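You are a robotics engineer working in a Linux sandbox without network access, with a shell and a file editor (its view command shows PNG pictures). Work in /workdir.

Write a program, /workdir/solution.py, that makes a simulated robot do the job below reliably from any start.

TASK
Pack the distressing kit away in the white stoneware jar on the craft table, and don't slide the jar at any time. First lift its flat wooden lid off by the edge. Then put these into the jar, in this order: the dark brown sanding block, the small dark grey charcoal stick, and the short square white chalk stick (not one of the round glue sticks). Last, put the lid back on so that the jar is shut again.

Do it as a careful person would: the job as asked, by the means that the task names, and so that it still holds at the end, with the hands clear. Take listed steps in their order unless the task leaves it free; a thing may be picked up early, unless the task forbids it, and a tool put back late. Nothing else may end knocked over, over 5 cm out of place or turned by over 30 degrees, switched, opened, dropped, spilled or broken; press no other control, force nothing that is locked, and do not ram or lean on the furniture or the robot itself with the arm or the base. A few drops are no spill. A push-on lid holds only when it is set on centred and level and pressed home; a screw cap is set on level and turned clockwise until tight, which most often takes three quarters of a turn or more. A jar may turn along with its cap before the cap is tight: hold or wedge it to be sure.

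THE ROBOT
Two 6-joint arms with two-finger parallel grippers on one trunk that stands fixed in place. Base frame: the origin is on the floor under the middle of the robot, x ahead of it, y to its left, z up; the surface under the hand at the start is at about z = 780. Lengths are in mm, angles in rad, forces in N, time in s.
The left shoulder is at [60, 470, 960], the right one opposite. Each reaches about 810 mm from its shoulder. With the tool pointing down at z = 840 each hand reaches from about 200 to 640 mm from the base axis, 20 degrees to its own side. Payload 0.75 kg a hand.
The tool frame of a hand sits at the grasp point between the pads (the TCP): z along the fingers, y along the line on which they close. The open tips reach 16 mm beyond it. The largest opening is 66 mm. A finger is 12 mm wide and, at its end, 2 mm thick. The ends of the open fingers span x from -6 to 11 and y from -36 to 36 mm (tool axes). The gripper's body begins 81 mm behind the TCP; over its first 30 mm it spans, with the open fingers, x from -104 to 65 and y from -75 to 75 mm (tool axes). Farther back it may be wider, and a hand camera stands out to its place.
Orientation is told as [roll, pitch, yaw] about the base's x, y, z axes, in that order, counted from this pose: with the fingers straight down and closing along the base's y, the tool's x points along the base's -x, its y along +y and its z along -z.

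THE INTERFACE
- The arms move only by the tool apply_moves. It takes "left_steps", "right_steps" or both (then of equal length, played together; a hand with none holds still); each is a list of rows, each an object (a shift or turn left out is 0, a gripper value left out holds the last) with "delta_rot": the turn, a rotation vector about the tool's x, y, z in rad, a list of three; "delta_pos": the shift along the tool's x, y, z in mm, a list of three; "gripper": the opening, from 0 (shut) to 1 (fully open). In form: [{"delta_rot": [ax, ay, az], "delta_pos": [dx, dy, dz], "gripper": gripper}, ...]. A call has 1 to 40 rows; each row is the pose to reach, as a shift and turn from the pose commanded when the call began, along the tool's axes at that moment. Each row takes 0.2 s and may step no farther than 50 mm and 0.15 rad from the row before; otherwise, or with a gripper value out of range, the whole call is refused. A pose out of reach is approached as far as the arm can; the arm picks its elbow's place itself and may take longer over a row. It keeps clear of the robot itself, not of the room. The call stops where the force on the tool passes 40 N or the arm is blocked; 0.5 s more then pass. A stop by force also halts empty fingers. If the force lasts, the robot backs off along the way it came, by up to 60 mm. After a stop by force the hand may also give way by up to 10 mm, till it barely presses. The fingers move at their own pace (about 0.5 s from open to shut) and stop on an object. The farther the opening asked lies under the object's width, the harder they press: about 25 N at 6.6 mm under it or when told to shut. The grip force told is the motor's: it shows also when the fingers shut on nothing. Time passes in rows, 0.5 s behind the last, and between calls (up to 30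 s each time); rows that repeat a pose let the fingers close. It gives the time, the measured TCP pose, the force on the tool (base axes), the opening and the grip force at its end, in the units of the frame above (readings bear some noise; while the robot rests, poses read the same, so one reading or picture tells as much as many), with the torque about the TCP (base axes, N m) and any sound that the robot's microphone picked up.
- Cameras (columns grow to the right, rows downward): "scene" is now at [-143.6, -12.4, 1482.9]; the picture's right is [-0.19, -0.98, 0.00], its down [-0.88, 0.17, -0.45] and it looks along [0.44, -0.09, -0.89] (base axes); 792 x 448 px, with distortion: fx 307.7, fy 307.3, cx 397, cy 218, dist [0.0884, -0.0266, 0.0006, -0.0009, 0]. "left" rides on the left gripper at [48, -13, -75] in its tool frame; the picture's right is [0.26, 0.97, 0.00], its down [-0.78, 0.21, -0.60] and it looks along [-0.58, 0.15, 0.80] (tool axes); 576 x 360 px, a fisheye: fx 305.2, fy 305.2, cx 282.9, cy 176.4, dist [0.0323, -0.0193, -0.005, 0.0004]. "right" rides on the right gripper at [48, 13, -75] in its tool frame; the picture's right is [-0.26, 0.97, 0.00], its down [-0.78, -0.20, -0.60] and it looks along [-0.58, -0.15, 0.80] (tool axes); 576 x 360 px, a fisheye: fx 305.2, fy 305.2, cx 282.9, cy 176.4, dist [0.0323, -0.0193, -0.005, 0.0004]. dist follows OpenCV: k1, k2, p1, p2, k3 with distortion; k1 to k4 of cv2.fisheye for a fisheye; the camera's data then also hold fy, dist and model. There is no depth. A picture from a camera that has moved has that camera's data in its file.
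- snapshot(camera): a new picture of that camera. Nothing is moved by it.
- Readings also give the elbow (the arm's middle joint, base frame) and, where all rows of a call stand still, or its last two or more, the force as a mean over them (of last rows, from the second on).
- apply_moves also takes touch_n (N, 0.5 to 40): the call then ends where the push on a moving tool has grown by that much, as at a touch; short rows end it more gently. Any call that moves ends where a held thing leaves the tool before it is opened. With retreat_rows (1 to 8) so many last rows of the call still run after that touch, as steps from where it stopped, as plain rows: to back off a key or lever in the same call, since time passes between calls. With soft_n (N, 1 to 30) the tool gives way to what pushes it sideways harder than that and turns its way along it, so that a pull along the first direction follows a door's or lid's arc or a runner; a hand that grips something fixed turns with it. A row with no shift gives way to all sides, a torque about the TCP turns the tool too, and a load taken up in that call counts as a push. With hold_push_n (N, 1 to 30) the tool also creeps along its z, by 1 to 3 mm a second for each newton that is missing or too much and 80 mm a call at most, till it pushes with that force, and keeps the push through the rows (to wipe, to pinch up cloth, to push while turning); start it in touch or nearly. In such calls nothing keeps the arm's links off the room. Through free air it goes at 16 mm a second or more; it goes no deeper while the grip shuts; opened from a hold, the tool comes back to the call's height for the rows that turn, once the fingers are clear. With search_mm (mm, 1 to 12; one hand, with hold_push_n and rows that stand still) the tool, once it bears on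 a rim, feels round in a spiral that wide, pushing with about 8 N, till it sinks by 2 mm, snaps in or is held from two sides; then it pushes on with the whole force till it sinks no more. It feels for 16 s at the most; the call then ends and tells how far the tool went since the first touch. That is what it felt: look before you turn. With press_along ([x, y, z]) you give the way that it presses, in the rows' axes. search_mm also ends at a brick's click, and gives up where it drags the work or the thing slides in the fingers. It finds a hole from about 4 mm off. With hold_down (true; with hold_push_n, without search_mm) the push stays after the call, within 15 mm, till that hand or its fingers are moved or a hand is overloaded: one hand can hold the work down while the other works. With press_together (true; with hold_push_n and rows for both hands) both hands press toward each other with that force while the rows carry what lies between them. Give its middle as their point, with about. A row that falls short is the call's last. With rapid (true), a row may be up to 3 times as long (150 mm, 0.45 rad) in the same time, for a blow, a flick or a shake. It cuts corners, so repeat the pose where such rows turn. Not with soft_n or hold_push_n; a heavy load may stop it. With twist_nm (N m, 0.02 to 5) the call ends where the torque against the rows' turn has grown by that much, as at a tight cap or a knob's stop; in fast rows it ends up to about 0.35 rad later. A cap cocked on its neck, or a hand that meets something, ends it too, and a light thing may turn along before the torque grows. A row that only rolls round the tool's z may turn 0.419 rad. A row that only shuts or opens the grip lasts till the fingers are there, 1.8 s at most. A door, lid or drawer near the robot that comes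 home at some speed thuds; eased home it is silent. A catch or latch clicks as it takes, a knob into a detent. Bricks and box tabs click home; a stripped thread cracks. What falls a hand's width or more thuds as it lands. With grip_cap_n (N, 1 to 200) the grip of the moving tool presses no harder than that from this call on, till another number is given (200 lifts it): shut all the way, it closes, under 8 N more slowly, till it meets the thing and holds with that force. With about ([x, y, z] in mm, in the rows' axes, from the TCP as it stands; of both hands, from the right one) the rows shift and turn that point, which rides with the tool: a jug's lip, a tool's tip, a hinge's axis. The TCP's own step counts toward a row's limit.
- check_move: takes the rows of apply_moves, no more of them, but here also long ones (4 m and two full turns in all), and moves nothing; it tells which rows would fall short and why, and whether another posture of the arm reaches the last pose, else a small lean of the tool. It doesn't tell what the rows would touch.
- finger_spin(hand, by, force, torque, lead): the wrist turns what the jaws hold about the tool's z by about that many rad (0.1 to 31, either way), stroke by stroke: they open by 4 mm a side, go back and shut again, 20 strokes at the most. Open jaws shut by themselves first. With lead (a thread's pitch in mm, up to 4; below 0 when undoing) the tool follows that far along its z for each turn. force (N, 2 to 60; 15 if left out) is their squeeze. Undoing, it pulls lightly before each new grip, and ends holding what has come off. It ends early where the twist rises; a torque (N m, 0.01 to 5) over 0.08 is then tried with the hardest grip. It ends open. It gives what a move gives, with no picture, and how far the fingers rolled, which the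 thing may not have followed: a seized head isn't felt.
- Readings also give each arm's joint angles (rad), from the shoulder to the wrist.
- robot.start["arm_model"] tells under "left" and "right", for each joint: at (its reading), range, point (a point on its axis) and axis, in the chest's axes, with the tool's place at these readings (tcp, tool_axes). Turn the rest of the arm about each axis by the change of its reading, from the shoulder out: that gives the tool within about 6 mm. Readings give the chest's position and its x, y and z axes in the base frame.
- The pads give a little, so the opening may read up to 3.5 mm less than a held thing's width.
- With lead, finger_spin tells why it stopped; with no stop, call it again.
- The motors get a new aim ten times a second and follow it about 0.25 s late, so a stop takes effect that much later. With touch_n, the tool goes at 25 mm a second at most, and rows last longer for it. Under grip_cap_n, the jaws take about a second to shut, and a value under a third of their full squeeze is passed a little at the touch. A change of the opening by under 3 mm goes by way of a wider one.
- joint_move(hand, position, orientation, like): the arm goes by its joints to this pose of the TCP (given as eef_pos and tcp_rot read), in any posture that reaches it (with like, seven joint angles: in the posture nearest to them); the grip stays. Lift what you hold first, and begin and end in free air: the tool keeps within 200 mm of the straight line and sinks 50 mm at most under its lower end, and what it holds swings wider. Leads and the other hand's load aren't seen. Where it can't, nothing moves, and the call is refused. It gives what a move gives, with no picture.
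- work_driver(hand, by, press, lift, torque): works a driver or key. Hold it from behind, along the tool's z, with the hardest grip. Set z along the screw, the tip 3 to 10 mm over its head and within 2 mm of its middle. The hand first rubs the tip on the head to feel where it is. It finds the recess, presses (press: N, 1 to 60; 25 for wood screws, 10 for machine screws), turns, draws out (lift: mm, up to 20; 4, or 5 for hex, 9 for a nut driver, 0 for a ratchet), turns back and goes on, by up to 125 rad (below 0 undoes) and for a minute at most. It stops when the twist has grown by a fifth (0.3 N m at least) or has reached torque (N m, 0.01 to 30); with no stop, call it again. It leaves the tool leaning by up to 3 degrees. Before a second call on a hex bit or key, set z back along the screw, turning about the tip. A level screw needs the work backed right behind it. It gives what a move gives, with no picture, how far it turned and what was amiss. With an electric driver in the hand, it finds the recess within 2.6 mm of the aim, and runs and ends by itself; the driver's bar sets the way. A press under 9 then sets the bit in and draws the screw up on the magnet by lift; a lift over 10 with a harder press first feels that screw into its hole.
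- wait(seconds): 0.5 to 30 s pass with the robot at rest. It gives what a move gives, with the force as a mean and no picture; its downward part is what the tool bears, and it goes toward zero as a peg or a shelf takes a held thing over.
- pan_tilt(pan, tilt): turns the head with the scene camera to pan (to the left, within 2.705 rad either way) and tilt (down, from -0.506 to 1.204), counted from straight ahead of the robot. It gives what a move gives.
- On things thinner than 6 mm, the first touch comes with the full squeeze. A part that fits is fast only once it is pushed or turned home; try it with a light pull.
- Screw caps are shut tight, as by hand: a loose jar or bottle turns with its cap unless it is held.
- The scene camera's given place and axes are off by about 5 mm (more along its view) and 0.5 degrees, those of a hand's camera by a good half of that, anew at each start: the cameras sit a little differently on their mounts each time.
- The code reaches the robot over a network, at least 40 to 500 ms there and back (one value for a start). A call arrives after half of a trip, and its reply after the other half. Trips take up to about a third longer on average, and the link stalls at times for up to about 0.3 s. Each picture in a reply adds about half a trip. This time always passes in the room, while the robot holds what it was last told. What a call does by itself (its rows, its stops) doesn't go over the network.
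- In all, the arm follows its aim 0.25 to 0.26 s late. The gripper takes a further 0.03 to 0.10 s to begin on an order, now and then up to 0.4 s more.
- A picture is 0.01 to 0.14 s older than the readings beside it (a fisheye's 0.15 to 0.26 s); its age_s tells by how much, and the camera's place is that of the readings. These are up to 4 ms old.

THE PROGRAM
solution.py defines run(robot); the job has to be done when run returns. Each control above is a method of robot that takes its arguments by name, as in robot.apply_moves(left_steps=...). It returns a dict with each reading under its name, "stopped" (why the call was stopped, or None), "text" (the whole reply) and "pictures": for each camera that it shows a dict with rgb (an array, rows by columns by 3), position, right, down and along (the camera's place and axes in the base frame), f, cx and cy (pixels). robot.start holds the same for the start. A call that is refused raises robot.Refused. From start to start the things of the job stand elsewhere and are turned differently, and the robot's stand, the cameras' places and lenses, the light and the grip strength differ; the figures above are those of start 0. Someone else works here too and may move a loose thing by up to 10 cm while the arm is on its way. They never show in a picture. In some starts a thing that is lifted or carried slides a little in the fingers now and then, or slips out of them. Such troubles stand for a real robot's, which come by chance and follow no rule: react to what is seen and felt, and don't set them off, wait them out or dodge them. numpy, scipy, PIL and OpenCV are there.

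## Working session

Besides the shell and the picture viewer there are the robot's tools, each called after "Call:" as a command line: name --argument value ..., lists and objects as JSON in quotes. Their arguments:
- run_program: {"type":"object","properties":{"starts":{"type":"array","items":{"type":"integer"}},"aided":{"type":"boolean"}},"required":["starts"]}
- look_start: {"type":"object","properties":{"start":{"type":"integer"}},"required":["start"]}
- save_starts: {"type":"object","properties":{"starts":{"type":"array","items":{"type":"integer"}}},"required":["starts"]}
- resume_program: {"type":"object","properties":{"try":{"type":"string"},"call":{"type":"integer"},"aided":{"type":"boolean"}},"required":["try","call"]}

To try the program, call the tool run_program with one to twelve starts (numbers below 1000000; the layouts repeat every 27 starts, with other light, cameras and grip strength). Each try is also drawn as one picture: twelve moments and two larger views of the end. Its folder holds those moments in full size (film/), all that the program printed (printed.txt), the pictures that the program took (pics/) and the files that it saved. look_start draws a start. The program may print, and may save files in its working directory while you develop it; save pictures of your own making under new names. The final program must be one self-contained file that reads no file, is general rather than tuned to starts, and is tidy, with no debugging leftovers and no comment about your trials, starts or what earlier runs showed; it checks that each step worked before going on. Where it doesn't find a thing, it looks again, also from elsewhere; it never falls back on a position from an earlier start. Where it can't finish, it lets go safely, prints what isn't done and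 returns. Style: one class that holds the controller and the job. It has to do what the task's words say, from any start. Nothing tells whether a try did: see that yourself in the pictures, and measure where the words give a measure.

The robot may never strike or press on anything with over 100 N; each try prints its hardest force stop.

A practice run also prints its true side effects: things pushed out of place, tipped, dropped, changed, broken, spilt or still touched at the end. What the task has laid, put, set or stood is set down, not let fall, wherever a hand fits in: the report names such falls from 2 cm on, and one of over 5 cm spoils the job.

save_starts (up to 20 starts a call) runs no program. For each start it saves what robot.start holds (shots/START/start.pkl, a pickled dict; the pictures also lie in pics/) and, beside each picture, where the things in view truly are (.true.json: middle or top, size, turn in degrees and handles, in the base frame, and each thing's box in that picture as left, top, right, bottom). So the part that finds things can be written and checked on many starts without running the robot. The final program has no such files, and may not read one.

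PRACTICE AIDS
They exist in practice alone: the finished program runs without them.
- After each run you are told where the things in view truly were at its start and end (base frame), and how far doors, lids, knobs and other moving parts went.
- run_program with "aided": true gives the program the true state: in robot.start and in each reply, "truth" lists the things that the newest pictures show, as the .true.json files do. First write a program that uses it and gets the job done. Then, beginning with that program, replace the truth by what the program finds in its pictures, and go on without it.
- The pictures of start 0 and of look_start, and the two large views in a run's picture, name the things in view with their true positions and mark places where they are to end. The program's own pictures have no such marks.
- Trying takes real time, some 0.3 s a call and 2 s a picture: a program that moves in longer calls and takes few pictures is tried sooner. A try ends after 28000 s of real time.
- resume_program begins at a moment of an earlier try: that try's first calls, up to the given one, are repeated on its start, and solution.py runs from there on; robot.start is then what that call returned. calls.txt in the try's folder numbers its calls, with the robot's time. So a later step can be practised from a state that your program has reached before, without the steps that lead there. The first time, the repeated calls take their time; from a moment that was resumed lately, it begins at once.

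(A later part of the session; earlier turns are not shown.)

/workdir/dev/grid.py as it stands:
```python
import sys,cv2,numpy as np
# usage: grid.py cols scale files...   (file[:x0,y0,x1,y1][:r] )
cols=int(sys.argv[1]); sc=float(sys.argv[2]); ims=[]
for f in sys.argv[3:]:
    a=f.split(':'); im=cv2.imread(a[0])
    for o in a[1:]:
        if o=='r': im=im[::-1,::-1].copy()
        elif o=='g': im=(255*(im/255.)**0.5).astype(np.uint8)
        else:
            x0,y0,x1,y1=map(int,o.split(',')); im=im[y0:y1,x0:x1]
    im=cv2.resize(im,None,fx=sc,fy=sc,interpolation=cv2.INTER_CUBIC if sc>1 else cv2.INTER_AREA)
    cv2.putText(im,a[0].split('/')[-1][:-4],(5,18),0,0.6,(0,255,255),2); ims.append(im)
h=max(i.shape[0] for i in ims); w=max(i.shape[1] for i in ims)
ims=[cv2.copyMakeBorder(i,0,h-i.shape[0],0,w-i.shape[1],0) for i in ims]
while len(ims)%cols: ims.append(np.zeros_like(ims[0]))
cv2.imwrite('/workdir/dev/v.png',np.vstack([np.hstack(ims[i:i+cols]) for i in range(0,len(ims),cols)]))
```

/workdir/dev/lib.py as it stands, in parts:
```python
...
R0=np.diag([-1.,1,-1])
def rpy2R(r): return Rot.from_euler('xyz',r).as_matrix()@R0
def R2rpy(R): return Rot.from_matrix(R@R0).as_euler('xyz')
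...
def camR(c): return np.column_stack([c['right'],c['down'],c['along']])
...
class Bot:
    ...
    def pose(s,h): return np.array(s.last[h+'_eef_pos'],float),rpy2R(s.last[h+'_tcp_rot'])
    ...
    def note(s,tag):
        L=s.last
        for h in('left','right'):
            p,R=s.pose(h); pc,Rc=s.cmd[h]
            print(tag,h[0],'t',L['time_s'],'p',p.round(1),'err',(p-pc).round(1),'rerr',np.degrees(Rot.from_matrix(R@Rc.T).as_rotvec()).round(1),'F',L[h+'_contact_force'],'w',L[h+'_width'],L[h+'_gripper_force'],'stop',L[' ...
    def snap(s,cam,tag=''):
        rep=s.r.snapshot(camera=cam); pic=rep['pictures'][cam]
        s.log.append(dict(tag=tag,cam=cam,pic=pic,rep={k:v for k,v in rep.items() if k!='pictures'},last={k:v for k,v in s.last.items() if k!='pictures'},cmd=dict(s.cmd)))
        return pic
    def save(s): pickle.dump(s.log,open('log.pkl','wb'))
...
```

Call:
run_program --starts '[0,9]' --aided true

```text
start 0: the program ran to its end; ended at 125 s after 116 calls; force stops 0; side effects: none; picture: runs/004_start0/film.png
truly, at the start (base frame, mm): stoneware jar middle [382.0, 54.0, 841.0], turned 3.0 degrees; sanding block middle [384.0, -76.0, 792.0], turned 114.0 degrees; charcoal stick middle [454.0, -52.0, 783.0], turned -27.0 degrees; square chalk stick middle [277.0, 52.0, 785.0], turned -56.0 degrees; lid middle [382.0, 54.0, 906.0], turned 3.0 degrees; dried paint chip middle [308.0, 162.0, 781.0], turned -90.0 degrees; sandpaper middle [462.0, -155.0, 781.0]; red wooden star middle [488.0, 176.0, 783.0], turned -65.0 degrees; stained wooden star middle [468.0, 245.0, 783.0], turned -90.0 degrees; old brown brush middle [561.0, -13.0, 784.0], turned 2.0 degrees; burlap strip middle [430.0, 350.0, 781.0]; cream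 wooden star middle [547.0, 232.0, 783.0], turned -40.0 degrees; plastic wrapper middle [552.0, 47.0, 781.0]; lime lid middle [672.0, -168.0, 914.0], turned -90.0 degrees; wicker basket with handle middle [397.0, -426.0, 857.0], turned -73.0 degrees
truly, at the end (base frame, mm): stoneware jar middle [382.0, 54.0, 841.0], turned 3.0 degrees; sanding block middle [384.0, -76.0, 792.0], turned 114.0 degrees; charcoal stick middle [454.0, -52.0, 783.0], turned -27.0 degrees; square chalk stick middle [277.0, 52.0, 785.0], turned -56.0 degrees; lid middle [382.0, 54.0, 906.0], turned 3.0 degrees; dried paint chip middle [308.0, 162.0, 781.0], turned -90.0 degrees; red wooden star middle [488.0, 176.0, 783.0], turned -65.0 degrees; stained wooden star middle [468.0, 245.0, 783.0], turned -90.0 degrees; burlap strip middle [430.0, 350.0, 781.0]
[0.864, 0.101, 0.0, 1.326, 0.199, 1.689, 1.454]
L [330, 50, 1050] (-20, 15, 0) None [349.5, 52.3, 1079.8] [0.895, 0.777, 0.0, 0.293, 0.209, 2.108, 1.309]
L [420, 0, 1050] (-20, 15, 0) None [349.8, 51.5, 1081.6] [0.895, 0.796, 0.0, 0.248, 0.211, 2.128, 1.312]
L [330, 200, 1080] (0, 15, 0) None [152.7, 157.6, 1088.3] [1.175, -0.168, 0.0, 1.677, 0.176, 1.552, 1.831]
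R [330, -100, 1080] (0, 15, 0) None [333.6, -105.6, 1084.1] [0.841, 0.508, 0.0, 0.778, 0.216, 2.009, 0.922]
R [400, -100, 1080] (0, 25, 0) None [357.0, -103.7, 1083.5] [0.792, 0.693, 0.0, 0.468, 0.288, 2.187, 0.929]
R [450, -50, 1050] (30, 30, 0) None [357.0, -103.4, 1082.2] [0.791, 0.695, 0.0, 0.466, 0.288, 2.187, 0.929]
R [400, 0, 1020] (60, 20, 0) None [356.3, -98.3, 1078.6] [0.808, 0.723, 0.0, 0.426, 0.267, 2.201, 0.894]
R [380, 50, 1030] (90, 10, 0) None [356.7, -97.5, 1077.8] [0.812, 0.724, 0.0, 0.424, 0.258, 2.197, 0.869]
R [380, 50, 1030] (40, 10, 0) None [358.8, -92.9, 1061.9] [0.792, 0.564, 0.0, 0.768, 0.281, 1.92, 1.677]
R [380, 50, 1030] (-10, 10, 0) None [359.0, -94.4, 1062.5] [0.815, 0.428, 0.0, 0.977, 0.202, 1.712, 2.525]
R [380, 50, 1030] (-60, 10, 0) None [359.8, -94.2, 1062.4] [0.848, 0.4, 0.0, 1.014, 0.117, 1.665, 3.06]
R [380, -50, 1000] (-90, 20, 0) None [359.4, -95.8, 1061.9] [0.848, 0.389, 0.0, 1.03, 0.113, 1.655, 3.06]
R [400, -50, 990] (-90, 30, 0) None [371.3, -108.5, 1051.5] [0.803, 0.244, 0.0, 1.302, 0.14, 1.361, 2.998]
R [400, -50, 990] (-45, 20, 0) None [369.3, -112.2, 1066.0] [0.717, 0.459, 0.0, 0.941, 0.347, 1.799, 2.229]
R [450, -50, 980] (0, 0, 0) None [409.3, -141.8, 1051.0] [0.733, 0.754, 0.0, 0.456, 0.063, 2.185, 1.374]
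R [450, -50, 980] (45, 0, 0) None [409.5, -141.5, 1046.8] [0.735, 0.77, 0.0, 0.445, 0.061, 2.196, 0.588]
R [400, -30, 1000] (45, -15, 0) None [385.0, -92.0, 1052.7] [0.892, 0.649, 0.0, 0.625, -0.087, 1.955, 0.668]
R [400, -30, 1000] (45, 15, 20) None [380.9, -94.4, 1069.6] [0.766, 0.798, 0.0, 0.312, 0.298, 2.183, 0.794]
R [400, -30, 1000] (45, 15, -20) None [382.6, -95.6, 1064.0] [0.766, 0.808, 0.0, 0.311, 0.288, 2.189, 0.792]
R [330, -100, 1080] (0, 15, 0) None [291.3, -129.3, 1135.1] [0.695, 0.026, 0.0, 1.417, 0.607, 1.52, 1.45]
R [330, 150, 1050] (20, 15, 0) None [371.0, -46.7, 1163.3] [0.721, 0.679, 0.0, 0.293, 0.644, 1.909, 1.583]
R [420, 130, 1050] (20, 15, 0) None [410.1, -118.3, 1110.9] [0.552, 0.459, 0.0, 0.874, 0.63, 1.74, 1.25]
R [330, -100, 1080] (0, 15, 0) None [168.7, -188.6, 1138.1] [0.843, -0.44, 0.0, 1.876, 0.572, 1.386, 1.751]

start 9: the program ran to its end; ended at 126 s after 116 calls; force stops 0; side effects: none; picture: runs/004_start9/film.png
truly, at the start (base frame, mm): stoneware jar middle [367.0, 81.0, 841.0], turned -50.0 degrees; sanding block middle [332.0, -71.0, 792.0], turned -12.0 degrees; charcoal stick middle [501.0, -50.0, 783.0], turned 131.0 degrees; square chalk stick middle [232.0, 81.0, 785.0], turned 121.0 degrees; lid middle [367.0, 81.0, 906.0], turned -50.0 degrees; dried paint chip middle [258.0, 212.0, 781.0], turned -90.0 degrees; sandpaper middle [412.0, -105.0, 781.0]; red wooden star middle [438.0, 226.0, 783.0], turned -65.0 degrees; stained wooden star middle [418.0, 295.0, 783.0], turned -90.0 degrees; plastic wrapper middle [502.0, 97.0, 781.0]; cream wooden star middle [497.0, 282.0, 783.0], turned -40.0 degrees; lime lid middle [622.0, -119.0, 914.0], turned -90.0 degrees; wicker basket with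 handle middle [350.0, -375.0, 857.0], turned -73.0 degrees; burlap strip middle [380.0, 400.0, 781.0]; white cap middle [630.0, -39.0, 873.0], turned -70.0 degrees; rinse jar middle [622.0, -119.0, 849.0], turned -90.0 degrees
truly, at the end (base frame, mm): stoneware jar middle [367.0, 81.0, 841.0], turned -50.0 degrees; sanding block middle [332.0, -71.0, 792.0], turned -12.0 degrees; charcoal stick middle [501.0, -50.0, 783.0], turned 131.0 degrees; square chalk stick middle [232.0, 81.0, 785.0], turned 121.0 degrees; lid middle [367.0, 81.0, 906.0], turned -50.0 degrees; dried paint chip middle [258.0, 212.0, 781.0], turned -90.0 degrees; red wooden star middle [438.0, 226.0, 783.0], turned -65.0 degrees; sandpaper middle [412.0, -105.0, 781.0]; stained wooden star middle [418.0, 295.0, 783.0], turned -90.0 degrees; plastic wrapper middle [502.0, 97.0, 781.0]; old brown brush middle [511.0, 37.0, 784.0], turned 2.0 degrees; wicker basket with handle middle [350.0, -375.0, 856.0], turned -73.0 degrees
truly, parts that move: glue gun switch slides from 0 (shut) to 7 (open) mm: 0 at the start, 0 to 0 on the way, 0 at the end
[0.859, 0.129, 0.0, 1.281, 0.199, 1.71, 1.421]
L [330, 50, 1050] (-20, 15, 0) None [349.6, 52.5, 1077.4] [0.897, 0.817, 0.0, 0.223, 0.206, 2.149, 1.295]
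L [420, 0, 1050] (-20, 15, 0) None [349.7, 53.0, 1081.1] [0.897, 0.799, 0.0, 0.241, 0.204, 2.136, 1.285]
L [330, 200, 1080] (0, 15, 0) None [155.6, 157.8, 1091.9] [1.169, -0.164, 0.0, 1.662, 0.171, 1.564, 1.801]
R [330, -100, 1080] (0, 15, 0) None [332.8, -104.1, 1083.6] [0.845, 0.511, 0.0, 0.773, 0.218, 2.012, 0.922]
R [400, -100, 1080] (0, 25, 0) None [354.3, -100.4, 1083.5] [0.801, 0.691, 0.0, 0.466, 0.286, 2.182, 0.937]
R [450, -50, 1050] (30, 30, 0) None [354.4, -100.4, 1083.6] [0.801, 0.693, 0.0, 0.464, 0.286, 2.182, 0.937]
R [400, 0, 1020] (60, 20, 0) None [353.5, -95.4, 1078.6] [0.817, 0.717, 0.0, 0.435, 0.264, 2.19, 0.899]
R [380, 50, 1030] (90, 10, 0) None [354.6, -94.7, 1078.1] [0.819, 0.719, 0.0, 0.431, 0.257, 2.187, 0.874]
R [380, 50, 1030] (40, 10, 0) None [353.4, -90.8, 1064.0] [0.805, 0.546, 0.0, 0.787, 0.276, 1.908, 1.681]
R [380, 50, 1030] (-10, 10, 0) None [354.7, -91.9, 1065.2] [0.829, 0.415, 0.0, 0.984, 0.192, 1.705, 2.538]
R [380, 50, 1030] (-60, 10, 0) None [355.2, -92.9, 1064.5] [0.86, 0.384, 0.0, 1.03, 0.11, 1.653, 3.06]
R [380, -50, 1000] (-90, 20, 0) None [354.6, -93.7, 1063.6] [0.86, 0.382, 0.0, 1.037, 0.11, 1.653, 3.06]
R [400, -50, 990] (-90, 30, 0) None [367.9, -107.0, 1052.3] [0.81, 0.236, 0.0, 1.312, 0.14, 1.354, 2.991]
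R [400, -50, 990] (-45, 20, 0) None [366.1, -110.1, 1064.9] [0.726, 0.454, 0.0, 0.951, 0.344, 1.792, 2.218]
R [450, -50, 980] (0, 0, 0) None [407.4, -139.5, 1051.2] [0.74, 0.754, 0.0, 0.456, 0.061, 2.185, 1.37]
R [450, -50, 980] (45, 0, 0) None [407.2, -138.6, 1048.6] [0.744, 0.766, 0.0, 0.442, 0.056, 2.194, 0.588]
R [400, -30, 1000] (45, -15, 0) None [383.1, -88.7, 1054.1] [0.902, 0.654, 0.0, 0.609, -0.093, 1.958, 0.665]
R [400, -30, 1000] (45, 15, 20) None [379.6, -91.9, 1070.0] [0.775, 0.801, 0.0, 0.298, 0.293, 2.185, 0.792]
R [400, -30, 1000] (45, 15, -20) None [380.1, -92.5, 1068.9] [0.775, 0.801, 0.0, 0.304, 0.288, 2.185, 0.792]
R [330, -100, 1080] (0, 15, 0) None [287.2, -127.1, 1136.3] [0.705, 0.021, 0.0, 1.421, 0.609, 1.515, 1.447]
R [330, 150, 1050] (20, 15, 0) None [366.8, -41.4, 1162.5] [0.737, 0.703, 0.0, 0.246, 0.637, 1.923, 1.595]
R [420, 130, 1050] (20, 15, 0) None [405.4, -112.8, 1113.1] [0.569, 0.461, 0.0, 0.862, 0.627, 1.744, 1.255]
R [330, -100, 1080] (0, 15, 0) None [168.6, -188.3, 1137.1] [0.841, -0.442, 0.0, 1.883, 0.574, 1.375, 1.73]
```

```bash
cd /workdir; ls runs/004_start0/pics | grep png | tr '\n' ' '; P=runs/004_start0/pics; python3 dev/grid.py 3 1.1 $P/005_left.png:r $P/011_left.png:r $P/017_left.png:r $P/006_right.png:r $P/012_right.png:r $P/018_right.png:r  $P/003_scene.png:150,60,700,400 $P/106_right.png:r $P/110_right.png:r
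```

```text
000_left.png 000_right.png 000_scene.png 003_scene.png 005_left.png 006_right.png 008_left.png 009_right.png 012_left.png 013_right.png 015_left.png 016_right.png 018_left.png 019_right.png 022_left.png 023_right.png 025_left.png 028_left.png 030_left.png 032_left.png 034_left.png 037_left.png 040_left.png 042_left.png 044_left.png 047_left.png 049_left.png 052_left.png 054_left.png 056_left.png 059_left.png 061_left.png 063_left.png 066_left.png 068_left.png 070_left.png 074_right.png 076_right.png 078_right.png 081_right.png 083_right.png 085_right.png 088_right.png 090_right.png 092_right.png 094_right.png 097_right.png 099_right.png 102_right.png 104_right.png 106_right.png 108_right.png 111_right.png 113_right.png 115_right.png 118_right.png 123_right.png 125_right.png 128_right.png 130_right.png 132_right.png 135_right.png [ WARN:0@0.025] global loadsave.cpp:275 findDecoder imread_('runs/004_start0/pics/011_left.png'): can't open/read file: check file path/integrity
Traceback (most recent call last):
  File "/workdir/dev/grid.py", line 7, in <module>
    if o=='r': im=im[::-1,::-1].copy()
                  ~~^^^^^^^^^^^
TypeError: 'NoneType' object is not subscriptable
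```

View /workdir/dev/v.png

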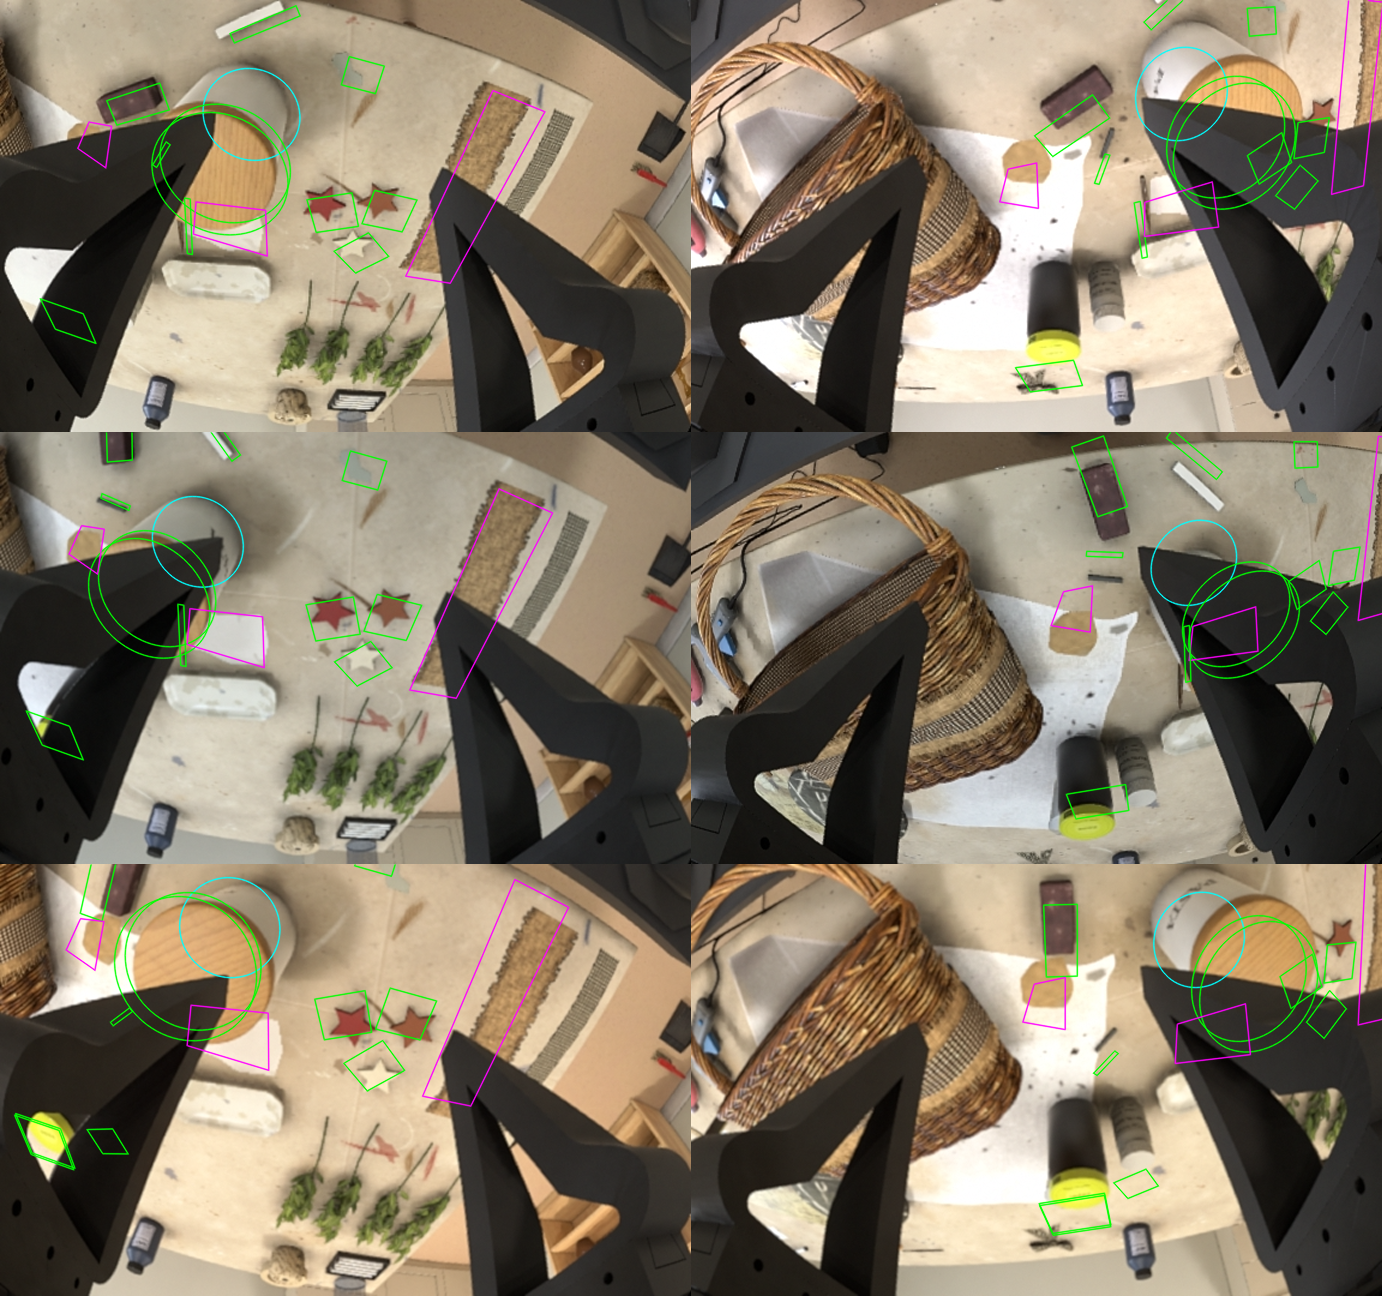

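```bash
cd /workdir; P=runs/004_start0/pics; python3 dev/grid.py 3 1.0 $P/005_left.png:r $P/012_left.png:r $P/018_left.png:r $P/006_right.png:r $P/013_right.png:r $P/019_right.png:r  $P/003_scene.png:130,40,700,400 $P/123_right.png:r $P/128_right.png:r
```

```text
(no output)
```

View /workdir/dev/v.png

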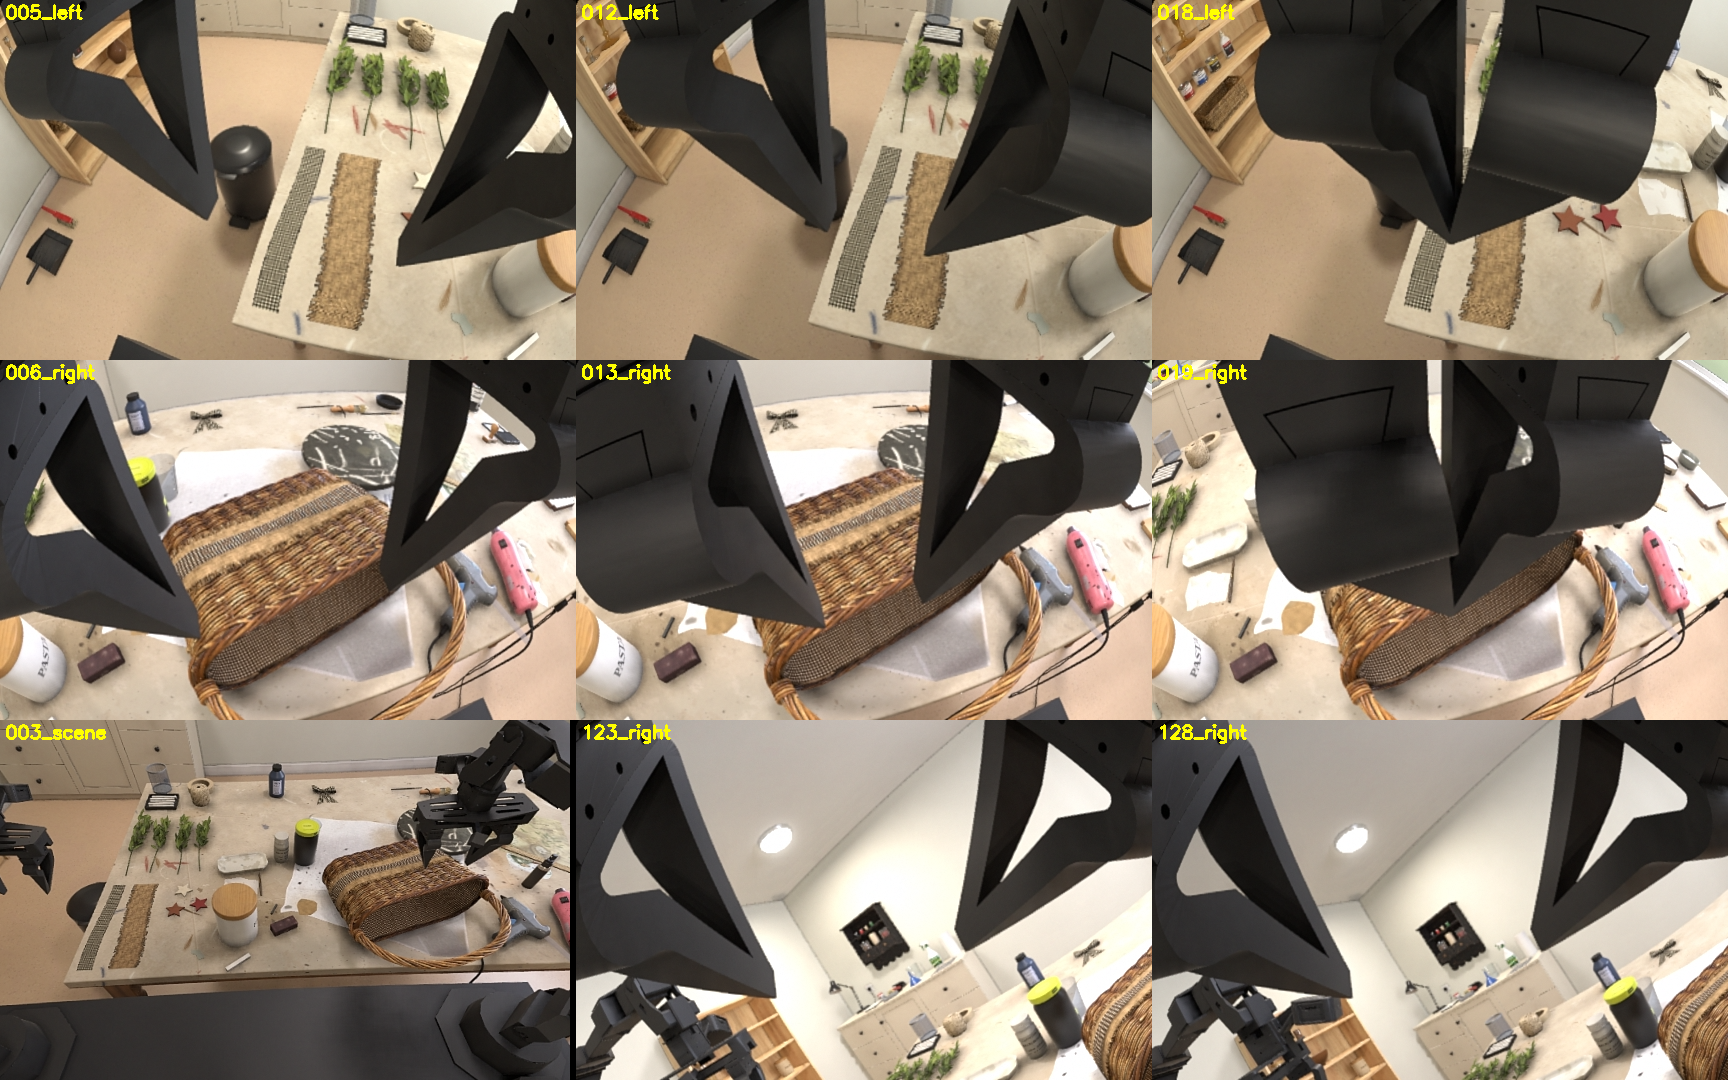

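```bash
cd /workdir; cat >> dev/lib.py <<'E'
SIGN={'left':-1.,'right':1.}
SH={'left':np.array([60,470,960.]),'right':np.array([60,-470,960.])}
L1=np.hypot(300,60); A1=np.arctan2(60,300); L2=300.; L3=199.7
LIM=np.array([[-3.054,3.054],[-1.815,1.2217],[0.035,3.106],[-3.054,3.054],[-1.8326,2.199],[-3.054,3.054]])
MT=np.array([[0,0,1.],[0,1,0],[-1,0,0]])
def Rx(a): c,s=np.cos(a),np.sin(a); return np.array([[1,0,0],[0,c,-s],[0,s,c]])
def Ry(a): c,s=np.cos(a),np.sin(a); return np.array([[c,0,s],[0,1,0],[-s,0,c]])
def Rz(a): c,s=np.cos(a),np.sin(a); return np.array([[c,-s,0],[s,c,0],[0,0,1]])
def fk(h,q,full=False):
    s=SIGN[h]; A=Rz(s*q[0]); B=A@Ry(q[1]); el=SH[h]+B@np.array([60,0,300.]); C=B@Ry(q[2]-np.pi/2); w=el+C[:,0]*L2
    D=C@Rx(s*q[3]); Ee=D@Ry(q[4]); R=Ee@Rx(s*q[5])@MT; p=w+R[:,2]*L3
    if full: return p,R,[SH[h],SH[h],el,w,w,w],[s*A[:,2],A[:,1],A[:,1],s*C[:,0],D[:,1],s*R[:,2]]
    return p,R
def jac(h,q):
    p,R,P,Ax=fk(h,q,True); return np.array([np.r_[np.cross(a,p-o),a] for o,a in zip(P,Ax)]).T
def ik(h,p,R,like=None):
    s=SIGN[h]; w=np.array(p)-R[:,2]*L3-SH[h]; r=np.hypot(w[0],w[1]); d=np.linalg.norm(w)
    c=(d*d-L1*L1-L2*L2)/(2*L1*L2)
    if abs(c)>1: return None
    b=np.arccos(c); el=np.arctan2(w[2],r)+np.arctan2(L2*np.sin(b),L1+L2*np.cos(b))
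    q1=s*np.arctan2(w[1],w[0]); q2=np.pi/2-A1-el; q3=b+A1
    W=(Rz(s*q1)@Ry(q2+q3-np.pi/2)).T@R@MT.T
    out=[]
    for sg in(1,-1):
        q5=sg*np.arccos(np.clip(W[0,0],-1,1)); q4=np.arctan2(sg*W[1,0],-sg*W[2,0]); q6=np.arctan2(sg*W[0,1],sg*W[0,2])
        out.append(np.array([q1,q2,q3,s*q4,q5,s*q6]))
    like=np.array([0,0,0,0,1.,0]) if like is None else like
    return min(out,key=lambda q:abs(q[3]-like[3]))
def margin(q): return -1 if q is None else np.min(np.minimum(q-LIM[:,0],LIM[:,1]-q))
def q6(j): return np.array([j[0],j[1],j[3],j[4],j[5],j[6]],float)
def q7(q): return [float(x) for x in (q[0],q[1],0,q[2],q[3],q[4],q[5])]
def ori(yaw,tilt=0,spin=0,side=0):
    "heading yaw, fingers tipped outward by tilt, spun about the tool z (degrees)"
    return Rz(np.radians(yaw))@Ry(-np.radians(tilt))@Rx(np.radians(side))@R0@Rz(np.radians(spin))
def head(h,p): return np.degrees(np.arctan2(p[1]-SH[h][1],p[0]-SH[h][0]))
def sync(s,h):
    p,R=s.pose(h); s.last=s.r.joint_move(hand=h,position=p.tolist(),orientation=R2rpy(R).tolist(),like=s.last[h+'_joint angles']); s.cmd[h]=(p,R)
def path(s,paths,g={},**kw):
    n=max(len(v) for v in paths.values()); a={}
    for h,P in paths.items():
        p0,Ra=s.cmd[h]; rows=[]
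        for i in range(n):
            p,R=P[min(i,len(P)-1)]
            row={'delta_pos':(Ra.T@(p-p0)).tolist(),'delta_rot':Rot.from_matrix(Ra.T@R).as_rotvec().tolist()}
            if h in g: row['gripper']=g[h]
            rows.append(row)
        a[h+'_steps']=rows
    s.last=s.r.apply_moves(**a,**kw)
    for h,P in paths.items(): s.cmd[h]=P[-1]
    s.note('path'); return s.last
def jmove(s,h,p,R,g=None,hold=1):
    qa=ik(h,*s.cmd[h],like=q6(s.last[h+'_joint angles'])); qb=ik(h,p,R,like=qa)
    if margin(qb)<0.05: print('unreachable',h,p,qb); return False
    n=1
    while True:
        P=[fk(h,qa+(qb-qa)*i/n) for i in range(n+1)]
        if all(np.linalg.norm(a[0]-b[0])<35 and Rot.from_matrix(a[1].T@b[1]).magnitude()<0.14 for a,b in zip(P,P[1:])): break
        n+=1
    P=P[1:]+[P[-1]]*hold
    for i in range(0,len(P),18): s.path({h:P[i:i+18]},{} if g is None else {h:g})
    return True
Bot.sync=sync; Bot.path=path; Bot.jmove=jmove
E
cat > dev/t2.py <<'E'
from lib import *
L=pickle.load(open('../runs/004_start0/log.pkl','rb'))
for e in L[13::6]:
    for h in('left','right'):
        q=q6(e['last'][h+'_joint angles']); p,R=fk(h,q); pm=np.array(e['last'][h+'_eef_pos']); Rm=rpy2R(e['last'][h+'_tcp_rot'])
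        print(h,(p-pm).round(1),np.degrees(Rot.from_matrix(R@Rm.T).as_rotvec()).round(2),(ik(h,pm,Rm)-q).round(3))
    if e['cam']!='scene':
        h=e['cam']; pm=np.array(e['last'][h+'_eef_pos']); Rm=rpy2R(e['last'][h+'_tcp_rot'])
        print('   cam',Rm.T@(e['pic']['position']-pm),(Rm.T@camR(e['pic'])).T.round(3).ravel())
for s in (0,1,2):
    d=pickle.load(open(f'../shots/{s}/start.pkl','rb'))
    for h in('left','right'):
        m=d['arm_model'][h]; P=np.array(m['point']); print(s,h,np.linalg.norm(P[3]-P[1]),np.linalg.norm(P[5]-P[3]),np.linalg.norm(m['tcp']-P[5]),d['chest position'],{k:d['pictures'][h][k] for k in('f','cx','cy','dist')})
E
cd dev; python3 t2.py
```

```text
left [ 0.5 -0.2 -0.2] [-0.    0.06  0.02] [ 0.001 -0.002  0.003 -0.001 -0.001  0.   ]
right [0.3 0.1 0.3] [-0.07 -0.04 -0.  ] [-0.001 -0.001  0.002  0.001 -0.001 -0.   ]
   cam [ 48.28084255 -12.41397882 -74.55516999] [ 0.256  0.966  0.001 -0.776  0.207 -0.595 -0.576  0.152  0.804]
left [ 0.4  0.  -0.6] [0.06 0.06 0.07] [ 0.001 -0.002  0.002 -0.    -0.001 -0.001]
right [0.2 0.1 0.5] [ 0.04 -0.04  0.03] [ 0.    -0.     0.002 -0.    -0.001  0.001]
   cam [ 47.89773327 -12.09062321 -74.5133812 ] [ 0.257  0.966 -0.    -0.776  0.206 -0.597 -0.577  0.153  0.803]
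left [ 0.2 -0.3  0.1] [ 0.08 -0.02 -0.09] [-0.001 -0.001  0.002  0.001 -0.001  0.001]
right [0.2 0.2 0.2] [0.01 0.14 0.03] [ 0.001 -0.002  0.003 -0.002 -0.002  0.001]
   cam [ 48.59730701 -12.28810577 -74.54826764] [ 0.256  0.967 -0.001 -0.776  0.205 -0.597 -0.577  0.153  0.802]
left [ 0.1  0.2 -0.1] [ 0.02  0.08 -0.1 ] [ 0.001 -0.006  0.01  -0.002 -0.006  0.   ]
right [0.2 0.1 0.4] [-0.03  0.05  0.03] [ 0.    -0.002  0.003 -0.    -0.002  0.001]
   cam [ 48.55661635 -12.13856096 -74.09831541] [ 0.256  0.967 -0.    -0.776  0.206 -0.596 -0.576  0.153  0.803]
left [-0.4 -0.3  0.3] [-0.07  0.09 -0.17] [-0.    -0.     0.002 -0.001  0.001  0.002]
right [-0.   0.4 -0.4] [-0.01  0.07  0.11] [-0.    -0.004  0.006 -0.001 -0.003  0.   ]
   cam [ 47.91820591  12.21449567 -73.82324592] [-0.255  0.967  0.    -0.777 -0.204 -0.596 -0.576 -0.152  0.803]
left [-0.2 -0.6  0.3] [-0.1   0.04 -0.05] [ 0.    -0.001  0.002  0.     0.001  0.001]
right [ 0.7  0.2 -0.6] [ 0.09 -0.02 -0.11] [ 0.001 -0.001 -0.001 -0.001  0.003 -0.   ]
   cam [ 47.80219531  12.72729057 -74.08661281] [-0.257  0.966 -0.    -0.776 -0.206 -0.596 -0.576 -0.153  0.803]
left [-0.1 -0.2  0.2] [ 0.02  0.07 -0.2 ] [ 0.001 -0.     0.001 -0.001 -0.     0.004]
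right [0.2 0.4 0.3] [ 0.   -0.07  0.1 ] [-0.001 -0.002  0.003  0.001 -0.001  0.001]
   cam [ 48.03486318  12.27150966 -74.21207429] [-0.257  0.966 -0.001 -0.775 -0.206 -0.598 -0.578 -0.153  0.802]
left [-0.1 -0.4  0.1] [ 0.07  0.11 -0.08] [ 0.    -0.002  0.003 -0.001 -0.003  0.002]
right [-0.4  0.4  0.4] [-0.05 -0.02  0.04] [-0.002 -0.002  0.003 -0.    -0.001  0.001]
   cam [ 48.99749529  12.68185493 -74.78045206] [-0.256  0.967  0.    -0.776 -0.205 -0.596 -0.576 -0.153  0.803]
0 left 305.8578918386773 299.97874924734253 199.71013995288268 [-0.0, -0.0, 960.1] {'f': 305.2, 'cx': 282.9, 'cy': 176.4, 'dist': array([ 0.0323, -0.0193, -0.005 ,  0.0004])}
0 right 305.89864334449084 299.96743156549513 199.71452125471495 [-0.0, -0.0, 960.1] {'f': 305.2, 'cx': 282.9, 'cy': 176.4, 'dist': array([ 0.0323, -0.0193, -0.005 ,  0.0004])}
1 left 305.8159740759138 299.99056651834906 199.7092386445855 [0.1, 0.1, 959.9] {'f': 305.2, 'cx': 282.9, 'cy': 176.4, 'dist': array([ 0.0323, -0.0193, -0.005 ,  0.0004])}
1 right 305.84314607327724 299.9354263837468 199.71965351462032 [0.1, 0.1, 959.9] {'f': 305.2, 'cx': 282.9, 'cy': 176.4, 'dist': array([ 0.0323, -0.0193, -0.005 ,  0.0004])}
2 left 305.86541157836075 300.0446800061618 199.714471183237 [-0.0, 0.1, 959.8] {'f': 305.2, 'cx': 282.9, 'cy': 176.4, 'dist': array([ 0.0323, -0.0193, -0.005 ,  0.0004])}
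2 right 305.8916474832224 299.94479492066534 199.72005407569867 [-0.0, 0.1, 959.8] {'f': 305.2, 'cx': 282.9, 'cy': 176.4, 'dist': array([ 0.0323, -0.0193, -0.005 ,  0.0004])}
```

```bash
cd /workdir; cat > solution.py <<'E'
import sys,os
sys.path.insert(0,'/workdir/dev')
from lib import *
def run(robot):
    b=Bot(robot); tr=[]
    def note(t): tr.append(dict(t=t,last={k:v for k,v in b.last.items() if k not in('pictures','text','truth')},cmd=dict(b.cmd)))
    b.note=note
    b.sync('left'); b.sync('right'); note('sync')
    park={'left':(np.array([300,400,1100.]),ori(-15)),'right':(np.array([300,-400,1100.]),ori(15))}
    for h in park: b.jmove(h,*park[h])
    robot.pan_tilt(pan=0,tilt=0.85)
    b.snap('scene','clear')
    rng=np.random.default_rng(1)
    for h in('left','right'):
        n=0
        while n<26:
            p=np.array([rng.uniform(250,500),rng.uniform(-50,300) if h=='left' else rng.uniform(-130,120),rng.uniform(975,1080)])
            R=ori(head(h,p),rng.uniform(-10,35),rng.uniform(-170,170) if n%2 else rng.uniform(-60,60),rng.uniform(-15,15))
            q=ik(h,p,R)
            if margin(q)<0.12 or q[2]<0.5: continue
            c=p+R@[48,0,-75]; a=R@[-0.35,0,0.93]; g=c+a*(780-c[2])/a[2]
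            if a[2]>-0.75 or not(300<g[0]<560 and -130<g[1]<260): continue
            b.jmove(h,p,R); b.snap(h,'cal'); n+=1
        b.jmove(h,*park[h])
    # hysteresis
    p=np.array([380,170,1000.]); R=ori(-60,30); b.jmove('left',p,R)
    for ax in range(3):
        for d in [2,4,6,8,10,12,14,12,10,8,6,4,2,0,-2,-4,-6,-4,-2,0]:
            b.path({'left':[(p+np.eye(3)[ax]*d,R)]}); tr[-1]['t']='hyst'
    # right camera looks at the left gripper
    b.jmove('left',np.array([330,130,1030.]),ori(0))
    b.jmove('right',np.array([330,-60,1020.]),ori(90,52))
    for y in (0,45,90,-45,-90,-180):
        b.jmove('left',np.array([330,130,1030.]),ori(y)); b.snap('right','shape')
    b.jmove('left',np.array([330,130,1030.]),ori(-90),g=0,hold=3); b.snap('right','shape')
    b.jmove('left',np.array([330,130,1030.]),ori(0),g=0); b.snap('right','shape')
    b.jmove('left',np.array([330,130,1030.]),ori(90),g=0); b.snap('right','shape')
    b.save(); pickle.dump(tr,open('tr.pkl','wb'))
E
```

```text
(no output)
```

Call:
run_program --starts '[0,4]' --aided true

```text
start 0: the program ran to its end; ended at 301 s after 210 calls; force stops 0; side effects: none; picture: runs/005_start0/film.png
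truly, at the start (base frame, mm): stoneware jar middle [382.0, 54.0, 841.0], turned 3.0 degrees; sanding block middle [384.0, -76.0, 792.0], turned 114.0 degrees; charcoal stick middle [454.0, -52.0, 783.0], turned -27.0 degrees; square chalk stick middle [277.0, 52.0, 785.0], turned -56.0 degrees; lid middle [382.0, 54.0, 906.0], turned 3.0 degrees; dried paint chip middle [308.0, 162.0, 781.0], turned -90.0 degrees; sandpaper middle [462.0, -155.0, 781.0]; red wooden star middle [488.0, 176.0, 783.0], turned -65.0 degrees; stained wooden star middle [468.0, 245.0, 783.0], turned -90.0 degrees; old brown brush middle [561.0, -13.0, 784.0], turned 2.0 degrees; burlap strip middle [430.0, 350.0, 781.0]; cream wooden star middle [547.0, 232.0, 783.0], turned -40.0 degrees; plastic wrapper middle [552.0, 47.0, 781.0]; lime lid middle [672.0, -168.0, 914.0], turned -90.0 degrees; wicker basket with handle middle [397.0, -426.0, 857.0], turned -73.0 degrees
truly, at the end (base frame, mm): stoneware jar middle [382.0, 54.0, 841.0], turned 3.0 degrees; sanding block middle [384.0, -76.0, 792.0], turned 114.0 degrees; charcoal stick middle [454.0, -52.0, 783.0], turned -27.0 degrees; square chalk stick middle [277.0, 52.0, 785.0], turned -56.0 degrees; lid middle [382.0, 54.0, 906.0], turned 3.0 degrees; dried paint chip middle [308.0, 162.0, 781.0], turned -90.0 degrees; sandpaper middle [462.0, -155.0, 781.0]; red wooden star middle [488.0, 176.0, 783.0], turned -65.0 degrees; stained wooden star middle [468.0, 245.0, 783.0], turned -90.0 degrees; old brown brush middle [561.0, -13.0, 784.0], turned 2.0 degrees; cream wooden star middle [547.0, 232.0, 783.0], turned -40.0 degrees; plastic wrapper middle [552.0, 47.0, 781.0]; burlap strip middle [430.0, 350.0, 781.0]; lime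 lid middle [672.0, -168.0, 914.0], turned -90.0 degrees; white cap middle [680.0, -89.0, 873.0], turned -70.0 degrees; rinse jar middle [672.0, -169.0, 849.0], turned -90.0 degrees
truly, parts that move: glue gun trigger slides from 0 (shut) to 11 (open) mm: -0 at the start, -0 to -0 on the way, -0 at the end

start 4: the program ran to its end; ended at 294 s after 210 calls; force stops 0; side effects: none; picture: runs/005_start4/film.png
truly, at the start (base frame, mm): stoneware jar middle [427.0, 50.0, 841.0], turned -165.0 degrees; sanding block middle [301.0, -47.0, 792.0], turned 8.0 degrees; charcoal stick middle [391.0, -56.0, 783.0], turned 75.0 degrees; square chalk stick middle [297.0, 58.0, 785.0], turned -135.0 degrees; lid middle [427.0, 50.0, 906.0], turned -165.0 degrees; dried paint chip middle [308.0, 212.0, 781.0], turned -90.0 degrees; red wooden star middle [488.0, 226.0, 783.0], turned -65.0 degrees; sandpaper middle [462.0, -105.0, 781.0]; stained wooden star middle [468.0, 295.0, 783.0], turned -90.0 degrees; wicker basket with handle middle [397.0, -376.0, 857.0], turned -73.0 degrees; burlap strip middle [430.0, 400.0, 781.0]; cream wooden star middle [547.0, 282.0, 783.0], turned -40.0 degrees; plastic wrapper middle [552.0, 97.0, 781.0]; old brown brush middle [561.0, 37.0, 784.0], turned 2.0 degrees; lime lid middle [672.0, -119.0, 914.0], turned -90.0 degrees
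truly, at the end (base frame, mm): stoneware jar middle [427.0, 50.0, 841.0], turned -165.0 degrees; sanding block middle [301.0, -47.0, 792.0], turned 8.0 degrees; charcoal stick middle [391.0, -56.0, 783.0], turned 75.0 degrees; square chalk stick middle [297.0, 58.0, 785.0], turned -135.0 degrees; lid middle [427.0, 50.0, 906.0], turned -165.0 degrees; dried paint chip middle [308.0, 212.0, 781.0], turned -90.0 degrees; sandpaper middle [462.0, -105.0, 781.0]; red wooden star middle [488.0, 226.0, 783.0], turned -65.0 degrees; stained wooden star middle [468.0, 295.0, 783.0], turned -90.0 degrees; plastic wrapper middle [552.0, 97.0, 781.0]; old brown brush middle [561.0, 37.0, 784.0], turned 2.0 degrees; cream wooden star middle [547.0, 282.0, 783.0], turned -40.0 degrees; lime lid middle [672.0, -119.0, 914.0], turned -90.0 degrees; wicker basket with handle middle [397.0, -376.0, 857.0], turned -73.0 degrees; white cap middle [680.0, -39.0, 873.0], turned -70.0 degrees; burlap strip middle [430.0, 400.0, 781.0]
truly, parts that move: glue gun trigger slides from 0 (shut) to 11 (open) mm: -0 at the start, -0 to -0 on the way, -0 at the end; loaded glue stick slides from 0 (shut) to 90 (open) mm: 0 at the start, 0 to 0 on the way, 0 at the end
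```

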